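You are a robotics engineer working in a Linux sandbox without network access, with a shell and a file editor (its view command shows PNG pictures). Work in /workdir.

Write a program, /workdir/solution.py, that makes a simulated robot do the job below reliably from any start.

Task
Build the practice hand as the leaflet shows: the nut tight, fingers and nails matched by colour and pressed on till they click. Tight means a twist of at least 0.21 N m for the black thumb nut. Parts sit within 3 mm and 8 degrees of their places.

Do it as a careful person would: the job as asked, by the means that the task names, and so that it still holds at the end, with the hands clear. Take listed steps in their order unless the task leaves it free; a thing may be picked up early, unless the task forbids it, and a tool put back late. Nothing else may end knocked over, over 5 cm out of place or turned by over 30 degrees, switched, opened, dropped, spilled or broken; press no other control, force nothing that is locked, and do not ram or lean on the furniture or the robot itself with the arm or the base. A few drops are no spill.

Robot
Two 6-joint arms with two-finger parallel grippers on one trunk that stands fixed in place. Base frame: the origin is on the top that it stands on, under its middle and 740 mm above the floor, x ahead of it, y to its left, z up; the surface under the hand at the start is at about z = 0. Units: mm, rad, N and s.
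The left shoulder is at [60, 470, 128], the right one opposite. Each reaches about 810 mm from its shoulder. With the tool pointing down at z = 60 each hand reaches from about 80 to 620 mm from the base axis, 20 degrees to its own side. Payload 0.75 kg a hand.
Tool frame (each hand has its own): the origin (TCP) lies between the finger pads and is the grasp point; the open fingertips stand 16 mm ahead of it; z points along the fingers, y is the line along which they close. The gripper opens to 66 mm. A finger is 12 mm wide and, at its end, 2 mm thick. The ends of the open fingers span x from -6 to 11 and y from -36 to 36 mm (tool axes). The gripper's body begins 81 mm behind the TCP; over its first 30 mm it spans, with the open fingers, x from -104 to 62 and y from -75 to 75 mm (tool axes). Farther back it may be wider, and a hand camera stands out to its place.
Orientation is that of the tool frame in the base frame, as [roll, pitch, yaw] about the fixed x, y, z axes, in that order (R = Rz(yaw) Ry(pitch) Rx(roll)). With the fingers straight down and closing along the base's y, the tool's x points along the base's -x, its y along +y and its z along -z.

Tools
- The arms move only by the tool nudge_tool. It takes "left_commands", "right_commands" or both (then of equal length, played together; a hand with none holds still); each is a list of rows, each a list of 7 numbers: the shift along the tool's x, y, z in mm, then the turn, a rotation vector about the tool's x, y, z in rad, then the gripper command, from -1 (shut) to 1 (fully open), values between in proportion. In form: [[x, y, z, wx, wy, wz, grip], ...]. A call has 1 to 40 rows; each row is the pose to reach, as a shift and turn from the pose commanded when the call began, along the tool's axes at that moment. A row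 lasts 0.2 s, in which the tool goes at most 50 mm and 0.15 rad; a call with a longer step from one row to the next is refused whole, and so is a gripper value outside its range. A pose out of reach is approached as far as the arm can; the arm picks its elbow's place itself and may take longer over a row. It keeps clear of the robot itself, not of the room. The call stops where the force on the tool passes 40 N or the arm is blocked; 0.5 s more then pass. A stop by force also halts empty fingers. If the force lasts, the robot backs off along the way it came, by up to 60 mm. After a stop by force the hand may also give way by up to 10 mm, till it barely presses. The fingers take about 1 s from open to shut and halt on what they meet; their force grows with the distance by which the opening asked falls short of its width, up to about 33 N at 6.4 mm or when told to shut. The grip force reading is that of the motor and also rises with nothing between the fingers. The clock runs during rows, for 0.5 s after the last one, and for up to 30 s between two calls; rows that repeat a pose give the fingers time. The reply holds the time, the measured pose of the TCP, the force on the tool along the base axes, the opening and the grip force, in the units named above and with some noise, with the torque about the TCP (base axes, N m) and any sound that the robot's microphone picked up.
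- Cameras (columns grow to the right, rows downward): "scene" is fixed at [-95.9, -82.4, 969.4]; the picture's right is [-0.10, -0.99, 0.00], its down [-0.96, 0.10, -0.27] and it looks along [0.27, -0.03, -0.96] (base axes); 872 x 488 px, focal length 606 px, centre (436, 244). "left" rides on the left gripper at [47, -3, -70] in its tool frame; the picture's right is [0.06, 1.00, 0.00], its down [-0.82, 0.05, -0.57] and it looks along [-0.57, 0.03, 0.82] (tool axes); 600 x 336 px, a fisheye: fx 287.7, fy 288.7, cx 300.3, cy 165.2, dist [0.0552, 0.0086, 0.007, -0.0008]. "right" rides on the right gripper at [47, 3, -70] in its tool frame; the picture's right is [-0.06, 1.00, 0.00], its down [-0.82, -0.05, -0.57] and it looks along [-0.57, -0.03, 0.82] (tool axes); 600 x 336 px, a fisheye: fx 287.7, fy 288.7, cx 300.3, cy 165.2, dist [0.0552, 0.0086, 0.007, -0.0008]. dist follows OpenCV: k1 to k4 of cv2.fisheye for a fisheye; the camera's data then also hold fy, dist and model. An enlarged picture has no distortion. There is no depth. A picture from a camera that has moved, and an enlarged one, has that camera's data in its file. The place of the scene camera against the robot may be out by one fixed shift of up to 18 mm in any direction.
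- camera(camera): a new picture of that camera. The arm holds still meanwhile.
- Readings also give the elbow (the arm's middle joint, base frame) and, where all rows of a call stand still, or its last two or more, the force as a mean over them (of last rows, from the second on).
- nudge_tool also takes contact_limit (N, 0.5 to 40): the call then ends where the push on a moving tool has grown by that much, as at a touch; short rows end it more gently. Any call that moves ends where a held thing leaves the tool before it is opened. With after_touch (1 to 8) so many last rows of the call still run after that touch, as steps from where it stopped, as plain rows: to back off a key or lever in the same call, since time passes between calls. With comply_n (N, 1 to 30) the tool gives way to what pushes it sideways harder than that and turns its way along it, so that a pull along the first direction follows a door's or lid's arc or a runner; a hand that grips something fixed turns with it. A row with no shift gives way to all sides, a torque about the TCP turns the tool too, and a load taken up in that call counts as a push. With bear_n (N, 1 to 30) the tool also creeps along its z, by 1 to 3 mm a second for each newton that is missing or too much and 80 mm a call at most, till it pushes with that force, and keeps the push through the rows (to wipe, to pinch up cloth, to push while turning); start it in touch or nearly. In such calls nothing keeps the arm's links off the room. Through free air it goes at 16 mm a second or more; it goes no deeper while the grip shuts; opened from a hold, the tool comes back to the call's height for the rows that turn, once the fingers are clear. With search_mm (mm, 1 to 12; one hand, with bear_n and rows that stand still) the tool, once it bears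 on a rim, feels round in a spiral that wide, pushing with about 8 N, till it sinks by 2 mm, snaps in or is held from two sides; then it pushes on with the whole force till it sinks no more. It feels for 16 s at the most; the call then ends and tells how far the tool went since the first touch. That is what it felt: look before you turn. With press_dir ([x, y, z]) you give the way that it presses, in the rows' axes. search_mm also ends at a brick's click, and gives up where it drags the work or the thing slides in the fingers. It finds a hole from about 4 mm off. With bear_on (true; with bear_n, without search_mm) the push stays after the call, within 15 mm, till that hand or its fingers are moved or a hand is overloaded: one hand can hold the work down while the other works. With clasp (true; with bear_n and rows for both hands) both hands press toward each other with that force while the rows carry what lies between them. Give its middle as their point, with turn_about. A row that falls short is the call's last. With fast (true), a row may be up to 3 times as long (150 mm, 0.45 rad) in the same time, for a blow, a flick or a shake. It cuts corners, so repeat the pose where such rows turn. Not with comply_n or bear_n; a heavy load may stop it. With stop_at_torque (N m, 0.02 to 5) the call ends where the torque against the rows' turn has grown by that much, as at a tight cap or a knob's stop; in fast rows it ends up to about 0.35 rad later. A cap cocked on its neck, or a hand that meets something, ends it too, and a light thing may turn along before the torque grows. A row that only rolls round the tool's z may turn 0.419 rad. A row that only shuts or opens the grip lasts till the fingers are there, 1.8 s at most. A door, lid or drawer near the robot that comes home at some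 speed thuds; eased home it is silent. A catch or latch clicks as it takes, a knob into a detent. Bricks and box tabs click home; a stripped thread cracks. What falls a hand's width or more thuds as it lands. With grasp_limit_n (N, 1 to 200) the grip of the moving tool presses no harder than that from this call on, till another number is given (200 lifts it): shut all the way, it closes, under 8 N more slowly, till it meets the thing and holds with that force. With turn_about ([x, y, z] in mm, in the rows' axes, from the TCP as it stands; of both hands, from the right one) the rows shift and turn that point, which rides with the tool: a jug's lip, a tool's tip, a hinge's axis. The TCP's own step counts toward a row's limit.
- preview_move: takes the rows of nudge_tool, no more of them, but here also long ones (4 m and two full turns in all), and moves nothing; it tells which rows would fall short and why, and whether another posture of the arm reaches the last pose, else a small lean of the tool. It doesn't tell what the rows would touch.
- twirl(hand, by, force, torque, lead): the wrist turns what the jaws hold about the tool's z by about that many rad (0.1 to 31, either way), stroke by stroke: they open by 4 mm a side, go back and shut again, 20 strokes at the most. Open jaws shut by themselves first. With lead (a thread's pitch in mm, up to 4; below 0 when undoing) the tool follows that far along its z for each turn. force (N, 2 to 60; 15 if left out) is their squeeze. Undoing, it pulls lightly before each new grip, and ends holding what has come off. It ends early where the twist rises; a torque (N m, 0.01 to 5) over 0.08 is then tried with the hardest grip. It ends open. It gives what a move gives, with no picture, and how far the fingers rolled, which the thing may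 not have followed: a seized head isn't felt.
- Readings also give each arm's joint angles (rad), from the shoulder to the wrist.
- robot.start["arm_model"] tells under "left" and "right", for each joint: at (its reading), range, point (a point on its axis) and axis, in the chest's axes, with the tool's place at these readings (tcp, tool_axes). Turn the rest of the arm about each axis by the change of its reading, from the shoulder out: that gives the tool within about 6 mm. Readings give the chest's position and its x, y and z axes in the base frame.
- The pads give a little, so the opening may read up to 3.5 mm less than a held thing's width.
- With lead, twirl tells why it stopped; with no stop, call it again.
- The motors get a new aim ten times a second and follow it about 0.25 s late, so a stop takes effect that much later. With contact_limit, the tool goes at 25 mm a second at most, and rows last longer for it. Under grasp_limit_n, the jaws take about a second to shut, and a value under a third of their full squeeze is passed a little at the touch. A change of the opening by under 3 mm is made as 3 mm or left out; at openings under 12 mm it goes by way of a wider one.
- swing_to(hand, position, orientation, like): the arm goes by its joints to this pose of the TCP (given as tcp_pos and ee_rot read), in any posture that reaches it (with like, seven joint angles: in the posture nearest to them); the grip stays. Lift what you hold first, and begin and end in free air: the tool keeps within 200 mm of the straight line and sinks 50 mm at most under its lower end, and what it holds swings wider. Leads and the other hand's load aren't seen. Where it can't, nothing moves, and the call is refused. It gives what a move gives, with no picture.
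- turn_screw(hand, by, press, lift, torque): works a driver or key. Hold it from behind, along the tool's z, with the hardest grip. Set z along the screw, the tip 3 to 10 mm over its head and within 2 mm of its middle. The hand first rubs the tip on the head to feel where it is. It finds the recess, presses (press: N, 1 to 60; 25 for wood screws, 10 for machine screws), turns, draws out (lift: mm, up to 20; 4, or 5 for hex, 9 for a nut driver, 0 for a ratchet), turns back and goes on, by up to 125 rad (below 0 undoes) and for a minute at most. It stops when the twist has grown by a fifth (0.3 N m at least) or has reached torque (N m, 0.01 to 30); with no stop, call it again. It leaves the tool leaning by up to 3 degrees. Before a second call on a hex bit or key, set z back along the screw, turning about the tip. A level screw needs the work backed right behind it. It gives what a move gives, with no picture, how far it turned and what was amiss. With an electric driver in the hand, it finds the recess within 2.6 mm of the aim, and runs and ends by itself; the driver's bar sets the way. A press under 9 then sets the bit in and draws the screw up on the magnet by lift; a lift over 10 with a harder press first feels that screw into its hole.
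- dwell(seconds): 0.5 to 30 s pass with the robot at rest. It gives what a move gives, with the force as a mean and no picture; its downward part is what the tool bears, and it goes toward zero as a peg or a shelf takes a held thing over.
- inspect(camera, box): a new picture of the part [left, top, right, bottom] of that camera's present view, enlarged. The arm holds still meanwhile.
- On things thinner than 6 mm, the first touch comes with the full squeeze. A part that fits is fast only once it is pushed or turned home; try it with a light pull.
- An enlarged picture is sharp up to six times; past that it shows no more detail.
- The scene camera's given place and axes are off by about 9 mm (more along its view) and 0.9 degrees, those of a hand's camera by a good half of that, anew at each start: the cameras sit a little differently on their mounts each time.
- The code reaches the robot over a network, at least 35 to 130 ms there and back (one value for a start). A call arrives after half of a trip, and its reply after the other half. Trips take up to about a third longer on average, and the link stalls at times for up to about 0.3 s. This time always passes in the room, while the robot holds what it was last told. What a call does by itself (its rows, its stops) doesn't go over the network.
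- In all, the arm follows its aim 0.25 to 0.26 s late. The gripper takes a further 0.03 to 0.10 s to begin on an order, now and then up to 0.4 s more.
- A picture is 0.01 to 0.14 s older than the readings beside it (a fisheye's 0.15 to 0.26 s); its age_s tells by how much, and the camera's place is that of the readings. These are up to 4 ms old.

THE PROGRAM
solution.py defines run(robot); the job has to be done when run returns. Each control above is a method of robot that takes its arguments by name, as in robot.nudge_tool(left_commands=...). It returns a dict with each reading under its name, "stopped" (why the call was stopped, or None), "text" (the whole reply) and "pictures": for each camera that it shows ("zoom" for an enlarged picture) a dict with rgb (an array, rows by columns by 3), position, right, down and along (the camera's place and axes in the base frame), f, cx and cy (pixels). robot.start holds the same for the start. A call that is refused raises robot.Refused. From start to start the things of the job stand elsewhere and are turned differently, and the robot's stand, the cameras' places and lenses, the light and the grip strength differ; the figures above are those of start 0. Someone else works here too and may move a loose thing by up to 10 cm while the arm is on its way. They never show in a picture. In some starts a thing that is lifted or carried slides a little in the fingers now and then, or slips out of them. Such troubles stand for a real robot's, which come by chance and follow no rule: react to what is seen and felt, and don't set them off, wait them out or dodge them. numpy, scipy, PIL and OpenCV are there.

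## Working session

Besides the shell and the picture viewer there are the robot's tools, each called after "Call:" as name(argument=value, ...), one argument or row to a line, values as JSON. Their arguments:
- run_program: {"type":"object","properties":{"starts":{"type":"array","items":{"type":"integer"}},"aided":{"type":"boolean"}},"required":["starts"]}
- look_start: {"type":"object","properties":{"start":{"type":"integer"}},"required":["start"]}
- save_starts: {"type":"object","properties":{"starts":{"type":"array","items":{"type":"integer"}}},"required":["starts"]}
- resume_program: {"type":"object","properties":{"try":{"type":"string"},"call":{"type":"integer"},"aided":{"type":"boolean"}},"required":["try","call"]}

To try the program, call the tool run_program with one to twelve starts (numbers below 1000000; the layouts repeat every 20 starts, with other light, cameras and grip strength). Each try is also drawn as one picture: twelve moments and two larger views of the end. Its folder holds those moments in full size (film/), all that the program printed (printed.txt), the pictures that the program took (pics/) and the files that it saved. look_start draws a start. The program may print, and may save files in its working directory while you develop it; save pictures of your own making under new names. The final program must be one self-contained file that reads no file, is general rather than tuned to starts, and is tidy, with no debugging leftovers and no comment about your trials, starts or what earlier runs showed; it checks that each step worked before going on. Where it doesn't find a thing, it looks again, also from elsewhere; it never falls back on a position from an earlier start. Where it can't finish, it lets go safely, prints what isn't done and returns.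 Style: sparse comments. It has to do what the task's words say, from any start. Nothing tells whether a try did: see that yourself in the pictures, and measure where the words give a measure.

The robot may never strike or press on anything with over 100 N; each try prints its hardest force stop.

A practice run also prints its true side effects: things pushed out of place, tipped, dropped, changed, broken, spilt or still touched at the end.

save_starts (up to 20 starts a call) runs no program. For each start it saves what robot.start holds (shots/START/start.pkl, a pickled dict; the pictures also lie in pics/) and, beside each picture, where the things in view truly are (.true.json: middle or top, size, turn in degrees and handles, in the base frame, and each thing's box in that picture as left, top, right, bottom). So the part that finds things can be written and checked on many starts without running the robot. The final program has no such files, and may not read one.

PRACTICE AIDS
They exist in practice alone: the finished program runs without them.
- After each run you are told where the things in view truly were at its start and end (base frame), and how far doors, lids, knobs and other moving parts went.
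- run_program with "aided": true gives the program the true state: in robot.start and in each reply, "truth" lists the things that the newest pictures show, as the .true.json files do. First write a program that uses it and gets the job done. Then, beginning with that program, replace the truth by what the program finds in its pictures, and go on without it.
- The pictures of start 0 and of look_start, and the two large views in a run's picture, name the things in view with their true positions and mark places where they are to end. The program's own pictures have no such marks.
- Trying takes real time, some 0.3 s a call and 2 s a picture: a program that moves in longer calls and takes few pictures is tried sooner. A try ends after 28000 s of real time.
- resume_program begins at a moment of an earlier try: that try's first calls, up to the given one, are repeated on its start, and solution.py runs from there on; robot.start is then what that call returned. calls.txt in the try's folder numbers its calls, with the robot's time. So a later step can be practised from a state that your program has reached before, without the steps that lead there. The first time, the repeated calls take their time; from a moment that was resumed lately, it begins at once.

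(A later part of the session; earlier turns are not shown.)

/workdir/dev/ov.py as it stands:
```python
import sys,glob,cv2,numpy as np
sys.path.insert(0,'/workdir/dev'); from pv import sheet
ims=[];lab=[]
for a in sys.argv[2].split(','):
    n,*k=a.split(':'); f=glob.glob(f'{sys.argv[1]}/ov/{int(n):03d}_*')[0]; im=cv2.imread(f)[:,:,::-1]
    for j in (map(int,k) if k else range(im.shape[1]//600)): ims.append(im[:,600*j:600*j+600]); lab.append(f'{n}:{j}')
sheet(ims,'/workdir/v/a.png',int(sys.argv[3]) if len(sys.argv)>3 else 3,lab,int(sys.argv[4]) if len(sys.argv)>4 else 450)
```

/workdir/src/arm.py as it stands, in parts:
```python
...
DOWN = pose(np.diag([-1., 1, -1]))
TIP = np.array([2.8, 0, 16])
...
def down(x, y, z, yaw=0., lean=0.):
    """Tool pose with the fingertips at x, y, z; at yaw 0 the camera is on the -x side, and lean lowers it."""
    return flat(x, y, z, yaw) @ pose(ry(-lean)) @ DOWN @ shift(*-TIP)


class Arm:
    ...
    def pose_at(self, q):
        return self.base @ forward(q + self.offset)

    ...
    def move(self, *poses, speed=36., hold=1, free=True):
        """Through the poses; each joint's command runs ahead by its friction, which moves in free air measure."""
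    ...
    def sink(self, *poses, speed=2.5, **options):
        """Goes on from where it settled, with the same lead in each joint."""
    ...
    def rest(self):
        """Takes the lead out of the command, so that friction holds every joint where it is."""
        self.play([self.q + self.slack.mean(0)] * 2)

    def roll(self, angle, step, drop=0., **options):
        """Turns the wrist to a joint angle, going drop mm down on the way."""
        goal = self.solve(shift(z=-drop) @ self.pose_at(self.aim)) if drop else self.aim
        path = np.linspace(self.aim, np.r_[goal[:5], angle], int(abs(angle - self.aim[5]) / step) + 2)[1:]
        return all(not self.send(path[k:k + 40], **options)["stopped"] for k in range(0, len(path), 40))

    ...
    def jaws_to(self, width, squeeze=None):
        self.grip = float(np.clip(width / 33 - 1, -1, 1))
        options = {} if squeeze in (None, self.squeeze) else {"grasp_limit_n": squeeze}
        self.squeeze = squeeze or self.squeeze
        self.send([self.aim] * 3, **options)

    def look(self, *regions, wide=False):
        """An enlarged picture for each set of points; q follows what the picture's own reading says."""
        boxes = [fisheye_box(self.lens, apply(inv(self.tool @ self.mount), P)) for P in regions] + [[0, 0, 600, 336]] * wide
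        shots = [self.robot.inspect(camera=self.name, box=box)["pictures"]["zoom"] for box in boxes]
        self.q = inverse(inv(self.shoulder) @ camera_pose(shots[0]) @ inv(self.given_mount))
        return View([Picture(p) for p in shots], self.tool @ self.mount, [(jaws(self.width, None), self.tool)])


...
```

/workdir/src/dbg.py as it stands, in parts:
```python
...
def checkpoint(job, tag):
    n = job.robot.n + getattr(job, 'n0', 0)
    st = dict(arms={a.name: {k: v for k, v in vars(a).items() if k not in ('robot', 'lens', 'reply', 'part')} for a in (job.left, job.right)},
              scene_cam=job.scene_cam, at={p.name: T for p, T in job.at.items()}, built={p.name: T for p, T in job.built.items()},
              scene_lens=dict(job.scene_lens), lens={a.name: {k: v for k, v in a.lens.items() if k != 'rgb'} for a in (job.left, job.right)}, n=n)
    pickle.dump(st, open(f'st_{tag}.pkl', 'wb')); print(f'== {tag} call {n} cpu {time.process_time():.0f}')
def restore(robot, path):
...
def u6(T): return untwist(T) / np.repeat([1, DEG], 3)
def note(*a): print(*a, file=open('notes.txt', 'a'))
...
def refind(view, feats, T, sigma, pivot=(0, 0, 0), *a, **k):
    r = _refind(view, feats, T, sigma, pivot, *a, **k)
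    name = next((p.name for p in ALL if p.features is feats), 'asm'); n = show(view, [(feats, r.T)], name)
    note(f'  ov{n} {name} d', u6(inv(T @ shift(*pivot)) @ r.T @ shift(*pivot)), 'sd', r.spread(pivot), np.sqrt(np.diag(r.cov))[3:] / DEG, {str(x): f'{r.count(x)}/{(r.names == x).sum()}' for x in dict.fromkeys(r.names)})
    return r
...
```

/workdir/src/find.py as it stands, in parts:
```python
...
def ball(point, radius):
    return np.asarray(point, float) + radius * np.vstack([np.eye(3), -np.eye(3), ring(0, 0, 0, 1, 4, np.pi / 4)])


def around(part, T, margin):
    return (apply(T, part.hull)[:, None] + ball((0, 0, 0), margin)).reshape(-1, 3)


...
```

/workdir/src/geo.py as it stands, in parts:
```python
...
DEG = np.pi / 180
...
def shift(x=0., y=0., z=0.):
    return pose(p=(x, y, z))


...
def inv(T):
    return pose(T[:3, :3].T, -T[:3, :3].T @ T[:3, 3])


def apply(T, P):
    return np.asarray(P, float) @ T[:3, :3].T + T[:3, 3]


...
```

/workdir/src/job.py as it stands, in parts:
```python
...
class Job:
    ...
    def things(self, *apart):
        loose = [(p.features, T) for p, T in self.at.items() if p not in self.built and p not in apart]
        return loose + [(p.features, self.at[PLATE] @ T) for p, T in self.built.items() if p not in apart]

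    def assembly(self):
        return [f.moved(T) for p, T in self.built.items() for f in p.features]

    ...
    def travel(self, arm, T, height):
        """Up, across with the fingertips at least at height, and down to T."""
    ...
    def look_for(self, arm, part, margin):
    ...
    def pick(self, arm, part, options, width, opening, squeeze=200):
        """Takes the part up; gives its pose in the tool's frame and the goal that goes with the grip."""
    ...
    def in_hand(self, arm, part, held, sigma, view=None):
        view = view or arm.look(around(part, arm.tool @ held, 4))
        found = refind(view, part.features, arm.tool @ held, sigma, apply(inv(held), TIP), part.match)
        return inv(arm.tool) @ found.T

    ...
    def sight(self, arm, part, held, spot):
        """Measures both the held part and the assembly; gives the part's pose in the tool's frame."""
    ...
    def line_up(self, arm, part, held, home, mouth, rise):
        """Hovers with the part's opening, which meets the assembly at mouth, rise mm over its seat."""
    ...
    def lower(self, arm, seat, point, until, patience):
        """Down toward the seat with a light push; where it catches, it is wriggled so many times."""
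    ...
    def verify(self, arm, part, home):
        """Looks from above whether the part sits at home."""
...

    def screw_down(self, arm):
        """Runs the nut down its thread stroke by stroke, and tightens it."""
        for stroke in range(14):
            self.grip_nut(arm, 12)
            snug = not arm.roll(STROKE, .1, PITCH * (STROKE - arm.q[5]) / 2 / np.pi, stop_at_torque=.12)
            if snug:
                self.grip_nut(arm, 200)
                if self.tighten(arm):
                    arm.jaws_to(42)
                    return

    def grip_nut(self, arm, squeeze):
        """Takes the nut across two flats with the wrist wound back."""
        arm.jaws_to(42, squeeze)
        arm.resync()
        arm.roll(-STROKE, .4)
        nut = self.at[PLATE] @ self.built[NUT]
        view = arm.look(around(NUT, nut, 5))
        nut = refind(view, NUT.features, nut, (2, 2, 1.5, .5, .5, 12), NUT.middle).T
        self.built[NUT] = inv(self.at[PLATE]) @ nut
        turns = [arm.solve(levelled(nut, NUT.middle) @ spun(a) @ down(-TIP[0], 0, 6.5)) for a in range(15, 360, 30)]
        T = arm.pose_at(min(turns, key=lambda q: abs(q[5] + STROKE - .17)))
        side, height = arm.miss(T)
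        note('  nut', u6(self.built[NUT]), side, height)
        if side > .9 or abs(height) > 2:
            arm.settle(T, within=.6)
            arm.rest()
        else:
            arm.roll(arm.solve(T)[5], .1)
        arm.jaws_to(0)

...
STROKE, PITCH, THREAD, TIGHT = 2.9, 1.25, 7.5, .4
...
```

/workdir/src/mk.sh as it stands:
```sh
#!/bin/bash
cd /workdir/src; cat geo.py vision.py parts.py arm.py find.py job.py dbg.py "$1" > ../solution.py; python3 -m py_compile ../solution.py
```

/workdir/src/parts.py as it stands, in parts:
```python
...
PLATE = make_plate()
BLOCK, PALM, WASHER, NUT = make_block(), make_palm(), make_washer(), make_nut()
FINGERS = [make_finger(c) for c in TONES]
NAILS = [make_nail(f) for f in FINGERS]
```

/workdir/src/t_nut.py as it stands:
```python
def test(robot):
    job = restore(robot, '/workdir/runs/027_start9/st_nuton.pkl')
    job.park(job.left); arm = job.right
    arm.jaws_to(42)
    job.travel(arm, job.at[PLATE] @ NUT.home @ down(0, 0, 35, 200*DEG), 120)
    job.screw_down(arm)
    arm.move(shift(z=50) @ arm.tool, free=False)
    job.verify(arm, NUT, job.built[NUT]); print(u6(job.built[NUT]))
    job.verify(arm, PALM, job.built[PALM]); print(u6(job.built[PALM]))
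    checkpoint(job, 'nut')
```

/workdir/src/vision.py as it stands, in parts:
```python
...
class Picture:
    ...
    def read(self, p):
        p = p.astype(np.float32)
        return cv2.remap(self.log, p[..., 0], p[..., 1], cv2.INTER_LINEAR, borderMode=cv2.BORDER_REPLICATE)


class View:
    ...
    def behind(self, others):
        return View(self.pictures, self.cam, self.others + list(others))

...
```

```bash
cd /workdir/runs/028_start9; python3 - <<'EOF'
import pickle,numpy as np
L=pickle.load(open('log.pkl','rb'))
for i,(n,k,r) in enumerate(L):
    if 58<i<76 and n!='inspect': print(i,n,len(k.get('right_commands',[])),r['right_tcp_pos'],r['right_ee_rot'],r['right_force'],r['right_torque'],r['right_width'],r['right_joint angles'])
print(L[68][1], L[69][1]['right_commands'][::4])
EOF
python3 /workdir/dev/ov.py /workdir/runs/028_start9 7,8,9 3 400
```

```text
59 nudge_tool 3 [317.6, -44.2, 85.0] [3.124, 0.026, 1.279] [1.7, 4.4, -0.2] [-0.25, 0.2, -0.01] 41.4 [1.035, 0.559, 0.0, 1.236, -0.023, 1.368, 2.901]
60 nudge_tool 15 [317.5, -44.4, 85.3] [3.115, 0.017, 0.785] [-4.0, -5.5, -2.2] [0.08, 0.03, -0.03] 41.4 [1.035, 0.559, 0.0, 1.236, -0.021, 1.372, -2.889]
62 nudge_tool 10 [317.7, -44.7, 83.5] [3.114, 0.014, 0.745] [3.5, 4.8, 4.0] [-0.21, 0.25, -0.01] 41.4 [1.035, 0.557, 0.0, 1.243, -0.024, 1.363, -2.848]
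63 nudge_tool 2 [318.0, -44.3, 83.2] [3.114, 0.01, 0.745] [5.5, 9.7, 2.2] [-0.24, 0.22, -0.05] 41.4 [1.035, 0.557, 0.0, 1.243, -0.024, 1.36, -2.847]
64 nudge_tool 3 [317.8, -44.5, 83.2] [3.114, 0.012, 0.745] [-2.6, -4.8, -0.6] [0.32, -0.25, 0.01] 28.4 [1.035, 0.559, 0.0, 1.243, -0.024, 1.361, -2.847]
65 nudge_tool 40 [317.5, -44.4, 82.9] [-3.114, 0.012, 3.077] [-5.9, -9.1, -1.6] [0.28, -0.3, 0.11] 27.4 [1.035, 0.559, 0.0, 1.243, -0.023, 1.361, 1.105]
66 nudge_tool 18 [317.4, -40.4, 83.9] [3.126, 0.016, 1.559] [-4.3, -7.0, 0.4] [0.05, -0.2, -0.09] 25.2 [1.038, 0.559, 0.0, 1.239, -0.021, 1.349, 2.625]
67 nudge_tool 3 [317.1, -40.8, 84.1] [3.126, 0.019, 1.562] [-3.9, -6.8, -1.9] [0.28, -0.21, 0.0] 42.1 [1.04, 0.559, 0.0, 1.237, -0.023, 1.353, 2.623]
68 swing_to 0 [316.9, -41.7, 84.2] [3.128, 0.021, 1.562] [-5.3, -9.4, -2.7] [0.23, -0.22, 0.04] 42.1 [1.04, 0.559, 0.0, 1.237, -0.023, 1.356, 2.623]
69 nudge_tool 14 [319.6, -43.1, 85.7] [3.114, 0.003, 0.785] [-3.4, -3.5, -1.1] [-0.29, 0.02, 0.01] 42.1 [1.035, 0.555, 0.0, 1.237, -0.026, 1.358, -2.887]
71 nudge_tool 11 [316.9, -46.9, 82.8] [3.108, 0.011, 0.539] [-0.7, 1.7, 0.5] [-0.04, 0.09, -0.02] 42.1 [1.035, 0.553, 0.0, 1.253, -0.024, 1.361, -2.641]
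72 nudge_tool 10 [318.3, -46.3, 87.7] [3.112, 0.009, 0.541] [3.8, 6.8, 3.9] [-0.26, 0.23, -0.01] 42.1 [1.031, 0.55, 0.0, 1.239, -0.023, 1.372, -2.646]
73 nudge_tool 2 [318.3, -46.3, 87.7] [3.112, 0.009, 0.539] [1.7, 0.4, -1.0] [-0.1, 0.09, 0.0] 42.1 [1.031, 0.55, 0.0, 1.239, -0.023, 1.372, -2.646]
74 nudge_tool 3 [318.3, -46.2, 87.8] [3.112, 0.009, 0.539] [1.6, 1.1, -0.8] [-0.09, 0.07, -0.04] 0.0 [1.033, 0.55, 0.0, 1.239, -0.023, 1.372, -2.646]
75 nudge_tool 3 [318.3, -46.2, 87.9] [3.112, 0.007, 0.524] [-0.3, 0.6, -1.3] [-0.02, 0.08, 0.04] 0.0 [1.033, 0.55, 0.0, 1.239, -0.023, 1.372, -2.63]
{'hand': 'right', 'position': [317.5854472606407, -38.41856533561304, 96.61180647362448], 'like': [1.0414909581527143, 0.5359601668313821, 0.0, 1.2319881513955158, -0.02260743054907423, 1.3556357103515475, 2.62542460693097], 'orientation': [3.1134478057778887, -0.004674201005552714, 1.5623528841184573]} [[0.0, 0.0, 0.0, 1.5477250524348694e-17, -2.0005924178595475e-19, -0.39467318620935504, 0.2727272727272727], [0.0, 0.0, 0.0, -3.8325659778309616e-17, -3.82825842224404e-17, -1.973365931046775, 0.2727272727272727], [0.0, 0.0, 0.0, -4.576648649210783e-19, -1.8298662733786803e-17, 2.731126631295391, 0.2727272727272727], [0.0, 0.0, 0.0, -3.36712288419792e-17, 3.513750211632166e-17, 1.152433886457971, 0.2727272727272727]]
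```

View /workdir/v/a.png

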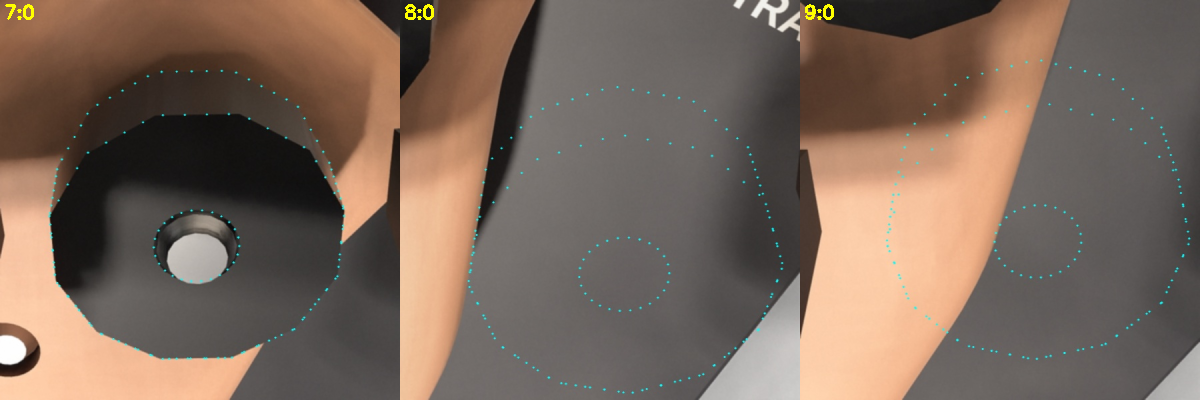

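```bash
cd /workdir; cat > solution.py <<'EOF'
import pickle
def run(robot):
    L=pickle.load(open('/workdir/runs/028_start9/log.pkl','rb'))
    def show(tag):
        r=robot.camera(camera='scene')
        print(tag,[(t['name'][:12],t['centre'],t['yaw'],t['tilt']) for t in r['truth'] if 'plate' in t['name'] or 'nut' in t['name']])
    show('before')
    for i in range(66,70):
        n,k,_=L[i]; r=getattr(robot,n)(**k); print(i,n,r['t'],r['right_tcp_pos'],r['right_width'],r['stopped']); show(i)
EOF
```

```text
(no output)
```

Call:
resume_program(
  try="028_start9",
  call=254,
  aided=true,
)

```text
start 9: the program ran to its end; ended at 563 s after 9 calls; force stops 0; side effects: none; picture: runs/029_start9/film.png
truly, at the start (base frame, mm): black trainer plate middle [231.0, -41.0, 44.0], turned -90.0 degrees; pink wrist block middle [110.0, 251.0, 18.0], turned -155.0 degrees; practice palm middle [275.0, 179.0, 19.0], turned -90.0 degrees; wrist washer middle [233.0, 94.0, 17.0], turned -90.0 degrees; black thumb nut middle [163.0, 93.0, 16.0], turned -90.0 degrees; practice thumb middle [287.0, -198.0, 16.0], turned 58.0 degrees; index finger middle [131.0, -207.0, 16.0], turned 24.0 degrees; middle finger middle [340.0, -211.0, 16.0], turned 8.0 degrees; ring finger middle [183.0, -209.0, 16.0], turned -8.0 degrees; little finger middle [235.0, -200.0, 16.0], turned -24.0 degrees; blue false nail middle [185.0, -304.0, 22.0], turned 58.0 degrees; green false nail middle [339.0, -302.0, 22.0], turned 24.0 degrees; yellow false nail middle [235.0, -302.0, 22.0], turned 8.0 degrees; orange false nail middle [288.0, -301.0, 22.0], turned -8.0 degrees; pink false nail middle [133.0, -304.0, 22.0], turned -24.0 degrees; teal face towel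 middle [375.0, 419.0, 22.0], its own corners [[468.0, 492.0, 5.0], [379.0, 391.0, 3.0], [439.0, 387.0, 14.0], [277.0, 532.0, 3.0]], 24% lying open
truly, at the end (base frame, mm): black trainer plate middle [231.0, -42.0, 44.0], turned -90.0 degrees; practice palm middle [265.0, -34.0, 49.0], turned -90.0 degrees; black thumb nut middle [316.0, -42.0, 69.0], turned 71.0 degrees; practice thumb middle [287.0, -198.0, 16.0], turned 58.0 degrees; index finger middle [131.0, -208.0, 16.0], turned 24.0 degrees; middle finger middle [339.0, -211.0, 16.0], turned 8.0 degrees; ring finger middle [182.0, -209.0, 16.0], turned -8.0 degrees; little finger middle [234.0, -200.0, 16.0], turned -24.0 degrees; blue false nail middle [185.0, -304.0, 22.0], turned 58.0 degrees; green false nail middle [339.0, -303.0, 22.0], turned 24.0 degrees; yellow false nail middle [235.0, -302.0, 22.0], turned 8.0 degrees; orange false nail middle [288.0, -302.0, 22.0], turned -8.0 degrees; pink false nail middle [133.0, -304.0, 22.0], turned -24.0 degrees; hand parts board middle [234.0, -42.0, 11.0], turned -90.0 degrees; leaflet middle [496.0, -76.0, 133.0], turned -91.0 degrees; teal face towel middle [375.0, 419.0, 22.0], its own corners [[468.0, 492.0, 5.0], [379.0, 391.0, 3.0], [439.0, 387.0, 14.0], [277.0, 532.0, 3.0]], 24% lying open
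before [('black traine', [231.0, -42.0, 44.0], -90.0, 0), ('black thumb ', [316.0, -42.0, 70.0], 109.0, 0)]
66 nudge_tool 555.1 [316.3, -42.8, 82.8] 28.1 stopped in row 10 (right hand): the torque grew by the amount asked; the commanded pose is now the measured one
66 [('black traine', [231.0, -42.0, 44.0], -90.0, 0), ('black thumb ', [316.0, -42.0, 69.0], 71.0, 0)]
67 nudge_tool 557.5 [316.0, -43.1, 83.0] 42.1 None
67 [('black traine', [231.0, -42.0, 44.0], -90.0, 0), ('black thumb ', [316.0, -42.0, 69.0], 71.0, 0)]
68 swing_to 558.9 [316.3, -42.4, 83.4] 42.1 None
68 [('black traine', [231.0, -42.0, 44.0], -90.0, 0), ('black thumb ', [316.0, -42.0, 69.0], 71.0, 0)]
69 nudge_tool 562.4 [316.8, -41.0, 85.0] 42.1 None
69 [('black traine', [231.0, -42.0, 44.0], -90.0, 0), ('black thumb ', [316.0, -42.0, 69.0], 71.0, 0)]
```

```bash
cd /workdir/src; python3 - <<'EOF'
s=open('job.py').read()
s=s.replace('''            self.grip_nut(arm, 12)
            snug = not arm.roll(STROKE, .1, PITCH * (STROKE - arm.q[5]) / 2 / np.pi, stop_at_torque=.12)
            if snug:
                self.grip_nut(arm, 200)
''','''            self.grip_nut(arm)
            snug = not arm.roll(STROKE, .1, PITCH * (STROKE - arm.q[5]) / 2 / np.pi, stop_at_torque=.12)
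            if snug:
                self.grip_nut(arm)
''').replace("def grip_nut(self, arm, squeeze):","def grip_nut(self, arm):").replace("arm.jaws_to(42, squeeze)","arm.jaws_to(42, 200)")
open('job.py','w').write(s)
EOF
./mk.sh t_nut.py
```

```text
(no output)
```

Call:
resume_program(
  try="027_start9",
  call=189,
)

```text
start 9: the program ran to its end; ended at 598 s after 111 calls; force stops 0; side effects: none; picture: runs/030_start9/film.png
truly, at the start (base frame, mm): black trainer plate middle [231.0, -41.0, 44.0], turned -90.0 degrees; pink wrist block middle [110.0, 251.0, 18.0], turned -155.0 degrees; practice palm middle [275.0, 179.0, 19.0], turned -90.0 degrees; wrist washer middle [233.0, 94.0, 17.0], turned -90.0 degrees; black thumb nut middle [163.0, 93.0, 16.0], turned -90.0 degrees; practice thumb middle [287.0, -198.0, 16.0], turned 58.0 degrees; index finger middle [131.0, -207.0, 16.0], turned 24.0 degrees; middle finger middle [340.0, -211.0, 16.0], turned 8.0 degrees; ring finger middle [183.0, -209.0, 16.0], turned -8.0 degrees; little finger middle [235.0, -200.0, 16.0], turned -24.0 degrees; blue false nail middle [185.0, -304.0, 22.0], turned 58.0 degrees; green false nail middle [339.0, -302.0, 22.0], turned 24.0 degrees; yellow false nail middle [235.0, -302.0, 22.0], turned 8.0 degrees; orange false nail middle [288.0, -301.0, 22.0], turned -8.0 degrees; pink false nail middle [133.0, -304.0, 22.0], turned -24.0 degrees; teal face towel middle [375.0, 419.0, 22.0], its own corners [[468.0, 492.0, 5.0], [379.0, 391.0, 3.0], [439.0, 387.0, 14.0], [277.0, 532.0, 3.0]], 24% lying open
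truly, at the end (base frame, mm): black trainer plate middle [231.0, -42.0, 44.0], turned -90.0 degrees; pink wrist block middle [298.0, -42.0, 28.0], turned 90.0 degrees; practice palm middle [265.0, -34.0, 49.0], turned -90.0 degrees; black thumb nut middle [316.0, -42.0, 69.0], turned 63.0 degrees; practice thumb middle [287.0, -198.0, 16.0], turned 58.0 degrees; index finger middle [131.0, -208.0, 16.0], turned 24.0 degrees; middle finger middle [339.0, -211.0, 16.0], turned 8.0 degrees; ring finger middle [182.0, -209.0, 16.0], turned -8.0 degrees; little finger middle [235.0, -200.0, 16.0], turned -24.0 degrees; blue false nail middle [185.0, -304.0, 22.0], turned 58.0 degrees; green false nail middle [339.0, -303.0, 22.0], turned 24.0 degrees; yellow false nail middle [235.0, -302.0, 22.0], turned 8.0 degrees; orange false nail middle [288.0, -302.0, 22.0], turned -8.0 degrees; pink false nail middle [133.0, -304.0, 22.0], turned -24.0 degrees; hand parts board middle [234.0, -42.0, 11.0], turned -90.0 degrees; leaflet middle [496.0, -76.0, 133.0], turned -91.0 degrees
STOP 67 nudge_tool stopped in row 8 (right hand): the torque grew by the amount asked; the commanded pose is now the measured one
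[   0.49   -1.08   62.73   -0.18    0.8  -176.88]
[ 0.94 -0.44 38.57  0.5   0.08 -0.44]
== nut call 300 cpu 6
```

```bash
cd /workdir/runs/030_start9; grep -v "settle\|ov.*thumb nut" notes.txt | cut -c1-260 | tail -32
```

```text
  nut [   0.33   -0.6    69.96   -0.02    0.28 -163.51] 4.019537786138874 13.628331017149492
  nut [   0.49   -0.67   68.88    0.24    0.32 -150.9 ] 0.759239958627916 -3.4541089971146164
  nut [   0.64   -0.94   67.55    0.32    0.42 -154.78] 1.5516956297166007 0.3486932358538013
  nut [   0.58   -0.89   66.6     0.25    0.49 -172.38] 2.1336788585608786 -0.07948403726358322
  nut [  0.55  -0.96  65.6   -0.19  -0.51 178.7 ] 0.541925241267382 0.9627583368957744
  nut [   0.73   -1.44   64.62    0.32    0.46 -171.95] 1.762133893194179 1.2377331426493896
  nut [  0.67  -0.99  63.09  -0.37  -0.65 178.85] 0.8031093576048002 1.1746014101571376
  nut [   0.58   -1.26   62.45    0.32    0.5  -167.58] 2.1850902993302532 1.2185766907818731
  twists [ 0.    0.3   0.32  0.32  0.33  0.39  0.36  0.33  0.31  0.24  0.32  0.21  0.29  0.16  0.15 -0.03  0.04  0.01  0.06  0.08  0.22  0.21  0.34  0.39  0.44]
  ov9 asm d [-0.53 -0.16  0.08 -0.39 -0.23  0.25] sd [0.06 0.04 0.11] [0.05 0.05 0.04] {'edge': '182/334', 'post': '82/82', 'top': '26/40', 'stud': '4/31', 'pin': '2/25', 'hole': '23/43', 'peg': '85/86', 'tab': '15/77', 'face': '21/46'}
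  ov11 asm d [ 0.21  0.28  0.05  0.02 -0.01 -0.12] sd [0.06 0.02 0.1 ] [0.06 0.03 0.02] {'edge': '250/357', 'post': '82/82', 'top': '29/40', 'stud': '4/31', 'pin': '5/25', 'hole': '16/43', 'peg': '33/70', 'tab': '40/58', 'face': '44/46'}
  ov12 palm d [ 0.45 -0.2   0.13  0.48  0.1   0.23] sd [0.2  0.05 0.27] [0.12 0.11 0.05] {'hole': '28/28', 'edge': '51/116', 'peg': '72/86', 'tab': '70/79'}
```

```bash
cd /workdir/src; python3 - <<'EOF'
s=open('job.py').read()
s=s.replace('''            self.grip_nut(arm)
            snug''','''            self.grip_nut(arm, -TIP[0])
            snug''').replace('''                self.grip_nut(arm)
                if''','''                self.grip_nut(arm, -.7)
                if''').replace("def grip_nut(self, arm):","def grip_nut(self, arm, offset):").replace("@ down(-TIP[0], 0, 6.5))","@ down(offset, 0, 6))")
s=s.replace('''    def screw_down(self, arm):''','''    def hover(self, arm, part, held, mouth, rise, aside):
        """Measures the parent from beside the mouth, where the held part leaves that in sight."""
        parent = part.parent
        seat = self.at[PLATE] @ self.built[parent] @ part.home
        self.travel(arm, seat @ shift(*aside) @ inv(held), 100)
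        spot = apply(self.built[parent] @ part.home, mouth)
        view = arm.look(around(part, arm.tool @ held, 4), ball(apply(self.at[PLATE], spot), 22), wide=True)
        held = self.in_hand(arm, part, held, (1, 1, 1, 2, 2, 2), view)
        view = view.behind([(part.features, arm.tool @ held)])
        self.at[PLATE] = refind(view, self.assembly(), self.at[PLATE], (2, 2, 1.5, .4, .4, .6), spot).T
        found = refind(view.behind(self.things(parent, part)), parent.features, self.at[PLATE] @ self.built[parent],
                       (.7, .7, .3, .3, .3, .5), apply(part.home, mouth))
        self.built[parent] = inv(self.at[PLATE]) @ found.T
        return held

    def screw_down(self, arm):''')
open('job.py','w').write(s)
EOF
cat > t_fin.py <<'EOF'
def test(robot):
    job = restore(robot, '/workdir/runs/030_start9/st_nut.pkl'); arm = job.right
    for part in FINGERS[:2]:
        goal = job.at[PLATE] @ job.built[PALM] @ part.home
        opts = [(down(1, 0, 5, side, lean * DEG), goal, .25 * (side > 0)) for side in (0, np.pi) for lean in (0, -12, 12)]
        held, goal = job.pick(arm, part, opts, 17, 30)
        print('held', u6(DOWN @ held))
        held = job.hover(arm, part, held, (0, 0, 6.7), 6.7, (18, 0, 22))
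        home = job.built[PALM] @ part.home; mouth = apply(home, (0, 0, 6.7))
        held, seat, point = job.line_up(arm, part, held, home, mouth, 6.7)
        checkpoint(job, 'hover_' + part.colour); pickle.dump((held, home), open(f'held_{part.colour}.pkl', 'wb'))
        print('lowered', job.lower(arm, seat, point, 1, 0))
        for k in range(4):
            arm.sink(shift(z=-5) @ arm.pose_at(arm.aim - arm.lead)); print(apply(arm.tool, point) - apply(seat, point), arm.force, arm.width)
        arm.rest(); arm.jaws_to(24)
        arm.move(shift(z=45) @ arm.tool, free=False)
        job.verify(arm, part, home); print('sits', u6(inv(home) @ job.built[part]))
        checkpoint(job, part.colour)
EOF
./mk.sh t_fin.py
```

```text
(no output)
```

Call:
resume_program(
  try="030_start9",
  call=300,
)

```text
start 9: the program ran to its end; ended at 764 s after 91 calls; force stops 0; side effects: none; picture: runs/031_start9/film.png
truly, at the start (base frame, mm): black trainer plate middle [231.0, -41.0, 44.0], turned -90.0 degrees; pink wrist block middle [110.0, 251.0, 18.0], turned -155.0 degrees; practice palm middle [275.0, 179.0, 19.0], turned -90.0 degrees; wrist washer middle [233.0, 94.0, 17.0], turned -90.0 degrees; black thumb nut middle [163.0, 93.0, 16.0], turned -90.0 degrees; practice thumb middle [287.0, -198.0, 16.0], turned 58.0 degrees; index finger middle [131.0, -207.0, 16.0], turned 24.0 degrees; middle finger middle [340.0, -211.0, 16.0], turned 8.0 degrees; ring finger middle [183.0, -209.0, 16.0], turned -8.0 degrees; little finger middle [235.0, -200.0, 16.0], turned -24.0 degrees; blue false nail middle [185.0, -304.0, 22.0], turned 58.0 degrees; green false nail middle [339.0, -302.0, 22.0], turned 24.0 degrees; yellow false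 nail middle [235.0, -302.0, 22.0], turned 8.0 degrees; orange false nail middle [288.0, -301.0, 22.0], turned -8.0 degrees; pink false nail middle [133.0, -304.0, 22.0], turned -24.0 degrees; teal face towel middle [375.0, 419.0, 22.0], its own corners [[468.0, 492.0, 5.0], [379.0, 391.0, 3.0], [439.0, 387.0, 14.0], [277.0, 532.0, 3.0]], 24% lying open
truly, at the end (base frame, mm): black trainer plate middle [231.0, -41.0, 44.0], turned -90.0 degrees; practice palm middle [265.0, -33.0, 49.0], turned -90.0 degrees; black thumb nut middle [316.0, -41.0, 69.0], turned 63.0 degrees; practice thumb middle [260.0, 24.0, 50.0], turned -90.0 degrees; index finger middle [185.0, 6.0, 50.0], turned -90.0 degrees; middle finger middle [340.0, -210.0, 16.0], turned 8.0 degrees; ring finger middle [183.0, -209.0, 16.0], turned -8.0 degrees; little finger middle [235.0, -200.0, 16.0], turned -24.0 degrees; blue false nail middle [185.0, -304.0, 22.0], turned 58.0 degrees; green false nail middle [339.0, -302.0, 22.0], turned 24.0 degrees; yellow false nail middle [235.0, -302.0, 22.0], turned 8.0 degrees; orange false nail middle [288.0, -301.0, 22.0], turned -8.0 degrees; pink false nail middle [133.0, -304.0, 22.0], turned -24.0 degrees; hand parts board middle [234.0, -41.0, 11.0], turned -90.0 degrees; teal face towel middle [375.0, 419.0, 22.0], its own corners [[468.0, 492.0, 5.0], [379.0, 391.0, 3.0], [439.0, 387.0, 14.0], [277.0, 532.0, 3.0]], 24% lying open; leaflet middle [496.0, -76.0, 133.0], turned -91.0 degrees
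held [ -4.45   0.17 -20.93   0.54   0.16  -0.59]
== hover_blue call 329 cpu 6
lowered 1.3830878893982046
[0.08 0.71 1.39] [ 0.7  2.8 23.1] 18.0
  # 33 nudge_tool heard: snap
[-0.1   1.01  0.29] [-0.4  2.8 27.1] 18.4
[0.03 1.16 0.19] [-0.6 -2.4 31.3] 18.4
[ 0.25  1.32 -0.6 ] [-2.1 -3.  35.1] 18.4
sits [-0.21  0.1   1.29  0.17  0.82 -0.1 ]
== blue call 341 cpu 8
held [ -3.86   0.06 -19.33   0.     0.04   0.31]
== hover_green call 378 cpu 10
lowered 1.4777443805547392
[0.04 0.68 1.39] [ 0.7  2.2 22.2] 16.2
  # 83 nudge_tool heard: snap
[-0.25  1.07  0.3 ] [-1.6 -0.1 25.2] 16.6
[-0.2   1.15  0.32] [-1.5 -3.1 32.3] 16.6
[ 0.16  1.25 -1.57] [-4.1 -8.4 33.2] 16.6
sits [-0.15 -0.2   0.46  0.1   0.41 -0.24]
== green call 391 cpu 11
```

```bash
cd /workdir/runs/031_start9; cat notes.txt | cut -c1-260 | head -40
```

```text
  ov1 search blue finger (array([ 288.59, -187.79,   17.5 ]), np.float64(-88.7), np.float64(0.1), np.float64(1.0))
  ov2 blue finger d [ 0.03  0.25 -0.25  0.04  0.22  0.05] sd [0.28 0.04 0.39] [0.35 0.27 0.12] {'dot': '24/24', 'slot': '25/25', 'edge': '87/100'}
  settle True 1 [0.27 0.36] [-0.15  0.02 -0.02] slack [[-2, -26, -12, -1, -4, -6], [4, -4, 2, 5, 4, 2]]
gripped blue finger 18.0 33.0 [ 0.55  0.33  0.45  0.1   0.16 -0.04]
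  ov3 blue finger d [-0.04  0.1   0.52  0.54 -0.01 -0.59] sd [0.33 0.16 0.46] [0.87 0.31 0.16] {'dot': '24/24', 'slot': '25/25', 'edge': '65/76'}
  ov4 blue finger d [-0.17  0.03  0.23  0.05  0.05  0.04] sd [0.31 0.16 0.42] [0.82 0.29 0.16] {'dot': '24/24', 'slot': '25/25', 'edge': '65/76'}
  ov5 asm d [-0.53  0.3   0.04 -0.29  0.01 -0.  ] sd [0.04 0.03 0.09] [0.08 0.06 0.03] {'edge': '144/184', 'post': '47/47', 'top': '14/20', 'stud': '12/31', 'pin': '8/25', 'hole': '35/39', 'peg': '115/132', 'tab': '109/123', 'face': '26/27'}
  ov6 palm d [ 0.14  0.07  0.19 -0.03  0.09  0.03] sd [0.06 0.05 0.15] [0.14 0.14 0.05] {'hole': '28/28', 'edge': '63/79', 'peg': '126/131', 'tab': '109/123'}
  ov7 blue finger d [-0.07 -0.01  0.11 -0.08  0.16  0.01] sd [0.33 0.16 0.44] [0.82 0.3  0.15] {'dot': '24/24', 'slot': '25/25', 'edge': '61/76'}
  ov8 asm d [-0.31 -0.19 -0.07  0.38  0.16  0.11] sd [0.05 0.03 0.1 ] [0.06 0.06 0.03] {'edge': '186/230', 'post': '40/40', 'top': '13/20', 'stud': '11/31', 'pin': '7/25', 'hole': '38/43', 'peg': '62/67', 'tab': '45/63', 'face': '44/46'}
  settle True 1 [ 0.37 -0.62] [0.08 0.13 0.11] slack [[-1, -26, -15, -2, -3, -5], [4, -3, -3, 4, 5, 3]]
  ov9 blue finger d [-0.01 -0.02  0.06 -0.1   0.12  0.01] sd [0.34 0.16 0.45] [0.83 0.31 0.16] {'dot': '24/24', 'slot': '25/25', 'edge': '59/76'}
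  ov10 asm d [ 0.24  0.34  0.17 -0.04  0.   -0.01] sd [0.04 0.03 0.09] [0.07 0.05 0.03] {'edge': '155/198', 'post': '41/41', 'top': '13/20', 'stud': '13/31', 'pin': '6/25', 'hole': '39/42', 'peg': '59/67', 'tab': '40/56', 'face': '43/44'}
  settle True 2 [ 0.34 -0.92] [-0.2   0.08  0.13] slack [[-2, -28, -12, -2, -7, -3], [4, -7, 2, 3, 3, 5]]
   lower [-0.34 -0.02  9.28] [-0.5  0.   4. ] 0
   lower [0.01 0.59 1.58] [ 1.19  4.46 11.55] 0
   lower [0.05 0.63 1.38] [ 2.96  5.96 19.86] 0
  ov11 asm d [-0.18  0.16  0.12  0.12 -0.02  0.01] sd [0.05 0.03 0.1 ] [0.05 0.06 0.03] {'edge': '219/270', 'post': '40/40', 'top': '16/20', 'stud': '12/31', 'pin': '6/25', 'hole': '30/43', 'peg': '89/91', 'tab': '65/85', 'face': '42/46'}
  ov12 blue finger d [-0.09  0.04  0.99  0.17  0.82 -0.1 ] sd [0.36 0.07 0.54] [0.72 0.4  0.13] {'dot': '24/24', 'slot': '25/25', 'edge': '81/95'}
  ov13 search green finger (array([ 132.54, -200.03,   16.19]), np.float64(-88.7), np.float64(0.1), np.float64(1.0))
  ov14 green finger d [ 0.08  0.12 -0.39 -0.09  0.13 -0.03] sd [0.27 0.04 0.36] [0.35 0.24 0.09] {'dot': '24/24', 'slot': '25/25', 'edge': '110/121'}
  settle True 1 [0.69 0.75] [ 0.16 -0.19  0.1 ] slack [[-2, -23, -13, -1, -2, -3], [3, 1, -1, 5, 6, 4]]
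gripped green finger 16.6 33.3 [-0.19  0.15 -0.08  0.21 -0.15  0.08]
  ov15 green finger d [-0.28  0.06  1.6   0.    0.19  0.31] sd [0.35 0.16 0.48] [0.86 0.27 0.11] {'dot': '21/24', 'slot': '25/25', 'edge': '84/94'}
  ov16 green finger d [-0.12  0.08  0.19  0.45  0.11 -0.19] sd [0.34 0.19 0.45] [0.94 0.25 0.11] {'dot': '20/24', 'slot': '25/25', 'edge': '55/92'}
  ov17 asm d [ 0.05 -0.73 -0.43 -0.16 -0.11 -0.09] sd [0.04 0.03 0.08] [0.05 0.09 0.03] {'edge': '191/226', 'post': '40/48', 'top': '16/16', 'pin': '3/9', 'hole': '10/10', 'peg': '102/118', 'tab': '97/101', 'dot': '21/24', 'slot': '25/25'}
  ov18 palm d [ 0.11  0.1   0.14 -0.18  0.05 -0.09] sd [0.07 0.04 0.15] [0.16 0.24 0.07] {'hole': '10/10', 'edge': '34/51', 'peg': '108/118', 'tab': '98/101'}
  ov19 green finger d [-0.13  0.02  0.14  0.25  0.06 -0.01] sd [0.35 0.18 0.46] [0.86 0.26 0.11] {'dot': '20/24', 'slot': '25/25', 'edge': '69/92'}
  ov20 asm d [ 0.27  0.18 -0.11  0.08  0.    0.03] sd [0.04 0.03 0.08] [0.05 0.08 0.03] {'edge': '205/235', 'post': '22/27', 'top': '10/10', 'pin': '10/25', 'hole': '28/28', 'peg': '79/82', 'tab': '67/72', 'dot': '24/24', 'slot': '25/25'}
  settle True 3 [0.95 0.46] [-0.15 -0.08  0.05] slack [[-3, -28, -12, -1, -5, -2], [3, -7, 2, 5, 4, 2]]
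  ov21 green finger d [-0.02  0.01  0.05  0.01  0.06 -0.09] sd [0.37 0.18 0.47] [0.85 0.26 0.11] {'dot': '20/24', 'slot': '25/25', 'edge': '69/92'}
  ov22 asm d [-0.45 -0.05 -0.03  0.    0.02  0.02] sd [0.04 0.03 0.08] [0.05 0.08 0.03] {'edge': '198/227', 'post': '20/28', 'top': '9/10', 'pin': '9/25', 'hole': '28/28', 'peg': '79/82', 'tab': '70/73', 'dot': '24/24', 'slot': '25/25'}
  settle True 7 [0.63 2.46] [0.09 0.15 0.06] slack [[-3, -28, -13, -2, -3, -3], [2, -8, 0, 5, 6, 2]]
   lower [-0.04  0.63 12.66] [0.5 2.8 4.2] 0
   lower [0.07 0.9  5.26] [-0.09  3.78  6.42] 0
   lower [0.03 0.57 1.56] [ 1.13  6.73 14.1 ] 0
   lower [-0.03  0.71  1.48] [ 0.9   5.89 17.67] 0
  ov23 asm d [ 0.53  0.42  0.14  0.07  0.1  -0.07] sd [0.04 0.03 0.08] [0.05 0.06 0.03] {'edge': '219/264', 'post': '30/36', 'top': '10/10', 'pin': '8/25', 'hole': '28/28', 'peg': '73/84', 'tab': '78/78', 'dot': '24/24', 'slot': '24/25'}
  ov24 green finger d [-0.09 -0.33  0.26  0.1   0.41 -0.24] sd [0.38 0.06 0.54] [0.75 0.37 0.1 ] {'dot': '22/24', 'slot': '25/25', 'edge': '100/109'}
```

```bash
cd /workdir/src; python3 - <<'EOF'
s=open('job.py').read()
s=s.replace('''    def screw_down(self, arm):''','''    def press_home(self, arm):
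        """Pushes on down, ever harder, until it clicks."""
        for _ in range(14):
            if arm.force[2] > 34 or arm.adrift:
                break
            arm.sink(shift(z=-float(np.clip((36 - arm.force[2]) / 3, 2, 5))) @ arm.pose_at(arm.aim - arm.lead))
            note('   press', arm.tip, arm.force, arm.width)
            if "heard" in arm.reply["text"]:
                return True
        return False

    def screw_down(self, arm):''')
open('job.py','w').write(s)
EOF
cat > t_fin.py <<'EOF'
def test(robot):
    job = restore(robot, '/workdir/runs/031_start9/st_green.pkl'); arm = job.right
    for part in FINGERS[2:]:
        goal = job.at[PLATE] @ job.built[PALM] @ part.home
        opts = [(down(1, 0, 5, side, lean * DEG), goal, .25 * (side > 0)) for side in (0, np.pi) for lean in (0, -12, 12)]
        held, goal = job.pick(arm, part, opts, 17, 30)
        print('held', u6(DOWN @ held))
        held = job.hover(arm, part, held, (0, 0, 6.7), 6.7, (18, 0, 22))
        home = job.built[PALM] @ part.home; mouth = apply(home, (0, 0, 6.7))
        held, seat, point = job.line_up(arm, part, held, home, mouth, 6.7)
        print('lowered', job.lower(arm, seat, point, 1.5, 0))
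        print(job.press_home(arm), arm.force)
        arm.rest(); arm.jaws_to(22)
        arm.move(shift(z=45) @ arm.tool, free=False)
        job.verify(arm, part, home); print('sits', u6(inv(home) @ job.built[part]))
    checkpoint(job, 'fingers')
    part = NAILS[0]
    for yaw in (0, 90, 180):
        job.travel(arm, job.at[part] @ down(5, 0, 25, yaw * DEG), 70)
        job.look_for(arm, part, 10)
EOF
./mk.sh t_fin.py
```

```text
(no output)
```

Call:
resume_program(
  try="031_start9",
  call=391,
)

```text
start 9: the program ran to its end; ended at 1045 s after 143 calls; force stops 0; side effects: none; picture: runs/032_start9/film.png
truly, at the start (base frame, mm): black trainer plate middle [231.0, -41.0, 44.0], turned -90.0 degrees; pink wrist block middle [110.0, 251.0, 18.0], turned -155.0 degrees; practice palm middle [275.0, 179.0, 19.0], turned -90.0 degrees; wrist washer middle [233.0, 94.0, 17.0], turned -90.0 degrees; black thumb nut middle [163.0, 93.0, 16.0], turned -90.0 degrees; practice thumb middle [287.0, -198.0, 16.0], turned 58.0 degrees; index finger middle [131.0, -207.0, 16.0], turned 24.0 degrees; middle finger middle [340.0, -211.0, 16.0], turned 8.0 degrees; ring finger middle [183.0, -209.0, 16.0], turned -8.0 degrees; little finger middle [235.0, -200.0, 16.0], turned -24.0 degrees; blue false nail middle [185.0, -304.0, 22.0], turned 58.0 degrees; green false nail middle [339.0, -302.0, 22.0], turned 24.0 degrees; yellow false nail middle [235.0, -302.0, 22.0], turned 8.0 degrees; orange false nail middle [288.0, -301.0, 22.0], turned -8.0 degrees; pink false nail middle [133.0, -304.0, 22.0], turned -24.0 degrees; teal face towel middle [375.0, 419.0, 22.0], its own corners [[468.0, 492.0, 5.0], [379.0, 391.0, 3.0], [439.0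, 387.0, 14.0], [277.0, 532.0, 3.0]], 24% lying open
truly, at the end (base frame, mm): black trainer plate middle [232.0, -40.0, 44.0], turned -90.0 degrees; pink wrist block middle [298.0, -40.0, 28.0], turned 90.0 degrees; practice palm middle [265.0, -32.0, 49.0], turned -90.0 degrees; wrist washer middle [317.0, -40.0, 61.0], turned -91.0 degrees; black thumb nut middle [316.0, -40.0, 69.0], turned 63.0 degrees; practice thumb middle [260.0, 25.0, 50.0], turned -90.0 degrees; index finger middle [185.0, 7.0, 50.0], turned -90.0 degrees; middle finger middle [172.0, -23.0, 51.0], turned -90.0 degrees; ring finger middle [175.0, -57.0, 51.0], turned -86.0 degrees; little finger middle [192.0, -83.0, 51.0], turned -90.0 degrees; blue false nail middle [185.0, -303.0, 22.0], turned 58.0 degrees; green false nail middle [339.0, -301.0, 22.0], turned 24.0 degrees; yellow false nail middle [236.0, -301.0, 22.0], turned 8.0 degrees; orange false nail middle [288.0, -301.0, 22.0], turned -8.0 degrees; pink false nail middle [133.0, -303.0, 22.0], turned -24.0 degrees; teal face towel middle [375.0, 419.0, 22.0], its own corners [[468.0, 492.0, 5.0], [379.0, 391.0, 3.0], [439.0, 387.0, 14.0], [277.0, 532.0, 3.0]], 24% lying open
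held [ -4.3    0.17 -18.55   0.73  -0.03  -0.09]
lowered 5.082805685390255
False [ -3.8 -12.3  35.7]
sits [-1.08 -0.4   3.    0.67  2.13  0.39]
held [ -3.84   0.09 -19.86  -0.14   0.09  -1.09]
lowered 3.01498912323477
  # 82 nudge_tool heard: snap
True [-4.9 -9.7 34.7]
  # 83 nudge_tool heard: pop
  # 85 nudge_tool heard: snap
sits [-0.46  0.19  1.64 -0.84  1.86 -0.  ]
held [ -3.8    0.15 -19.37   0.23  -0.1   -0.67]
lowered 1.7316292127040427
False [-3.3 -7.1 34.5]
sits [-0.5  -0.46  3.27 -0.43  3.28  0.27]
== fingers call 524 cpu 24
```

```bash
cd /workdir/runs/032_start9; grep "lower\|press\|nail\|gripped" notes.txt | cut -c1-200; ls ov | tail -8
```

```text
gripped yellow finger 16.6 32.8 [ 0.44 -0.16 -0.88 -0.19 -0.1  -0.16]
   lower [ 0.28 -0.36 10.1 ] [0.8 2.1 5.1] 0
   lower [0.58 0.15 5.33] [ 0.97  4.83 16.33] 0
   lower [0.5  0.37 5.15] [-0.06  0.96 20.13] 0
   lower [0.57 0.48 5.08] [-0.82 -0.96 23.83] 1
   press [198.41 -17.03  49.24] [-1.4 -3.2 29.1] 16.6
   press [198.45 -17.01  49.15] [-1.9 -5.3 31.4] 16.6
   press [198.55 -16.91  49.15] [ -3.3 -10.5  32.3] 16.6
   press [198.36 -16.99  49.15] [ -3.8 -12.3  35.7] 16.6
gripped orange finger 15.8 33.4 [-0.3  -0.    0.1   0.14 -0.07  0.07]
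   lower [-0.28 -0.1   9.07] [1.4 3.1 4.3] 0
   lower [-0.6   0.13  3.29] [-0.67 -0.89 12.82] 0
   lower [-0.56  0.21  3.01] [-1.6  -2.6  22.16] 0
   press [199.2  -41.76  49.03] [-2.  -4.1 25.9] 15.8
   press [199.23 -41.61  48.84] [-3.8 -7.9 31.7] 15.8
   press [199.34 -41.58  48.15] [-3.5 -8.5 31.1] 15.8
   press [199.35 -41.58  47.66] [-4.9 -9.7 34.7] 15.8
gripped pink finger 14.8 33.1 [-0.24 -0.26 -0.16  0.19 -0.22 -0.06]
   lower [ 0.24 -0.05  9.68] [0.9 1.7 4.9] 0
   lower [-0.24  0.19  1.98] [ 0.58  3.69 14.78] 0
   lower [-0.24  0.35  1.73] [-1.71 -1.73 22.64] 0
   press [207.   -64.82  47.49] [-2.5 -5.6 29.7] 14.8
   press [207.03 -64.79  47.4 ] [-2.4 -5.6 31.3] 14.8
   press [207.13 -64.66  47.31] [-3.3 -7.1 34.5] 14.8
  ov37 search blue nail (array([ 188.15, -290.31,   26.23]), np.float64(-88.8), np.float64(0.0), np.float64(0.94))
  ov38 search blue nail (array([ 187.75, -290.47,   27.8 ]), np.float64(-89.5), np.float64(3.8), np.float64(0.94))
  ov39 search blue nail (array([ 187.7 , -287.7 ,   22.64]), np.float64(-87.7), np.float64(3.4), np.float64(0.9))
032_asm.jpg
033_pink_finger.jpg
034_asm.jpg
035_asm.jpg
036_pink_finger.jpg
037_blue_nail.jpg
038_blue_nail.jpg
039_blue_nail.jpg
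```

```bash
cd /workdir/runs/032_start9; ls ov | tr '\n' ' '; python3 /workdir/dev/ov.py /workdir/runs/032_start9 9:0,9:1,9:2,36:0,36:1,36:2,37,38,39 3 480
```

```text
001_yellow_finger.jpg 002_yellow_finger.jpg 003_yellow_finger.jpg 004_yellow_finger.jpg 005_asm.jpg 006_palm.jpg 007_yellow_finger.jpg 008_asm.jpg 009_yellow_finger.jpg 010_asm.jpg 011_asm.jpg 012_yellow_finger.jpg 013_orange_finger.jpg 014_orange_finger.jpg 015_orange_finger.jpg 016_orange_finger.jpg 017_asm.jpg 018_palm.jpg 019_orange_finger.jpg 020_asm.jpg 021_orange_finger.jpg 022_asm.jpg 023_asm.jpg 024_orange_finger.jpg 025_pink_finger.jpg 026_pink_finger.jpg 027_pink_finger.jpg 028_pink_finger.jpg 029_asm.jpg 030_palm.jpg 031_pink_finger.jpg 032_asm.jpg 033_pink_finger.jpg 034_asm.jpg 035_asm.jpg 036_pink_finger.jpg 037_blue_nail.jpg 038_blue_nail.jpg 039_blue_nail.jpg 
```

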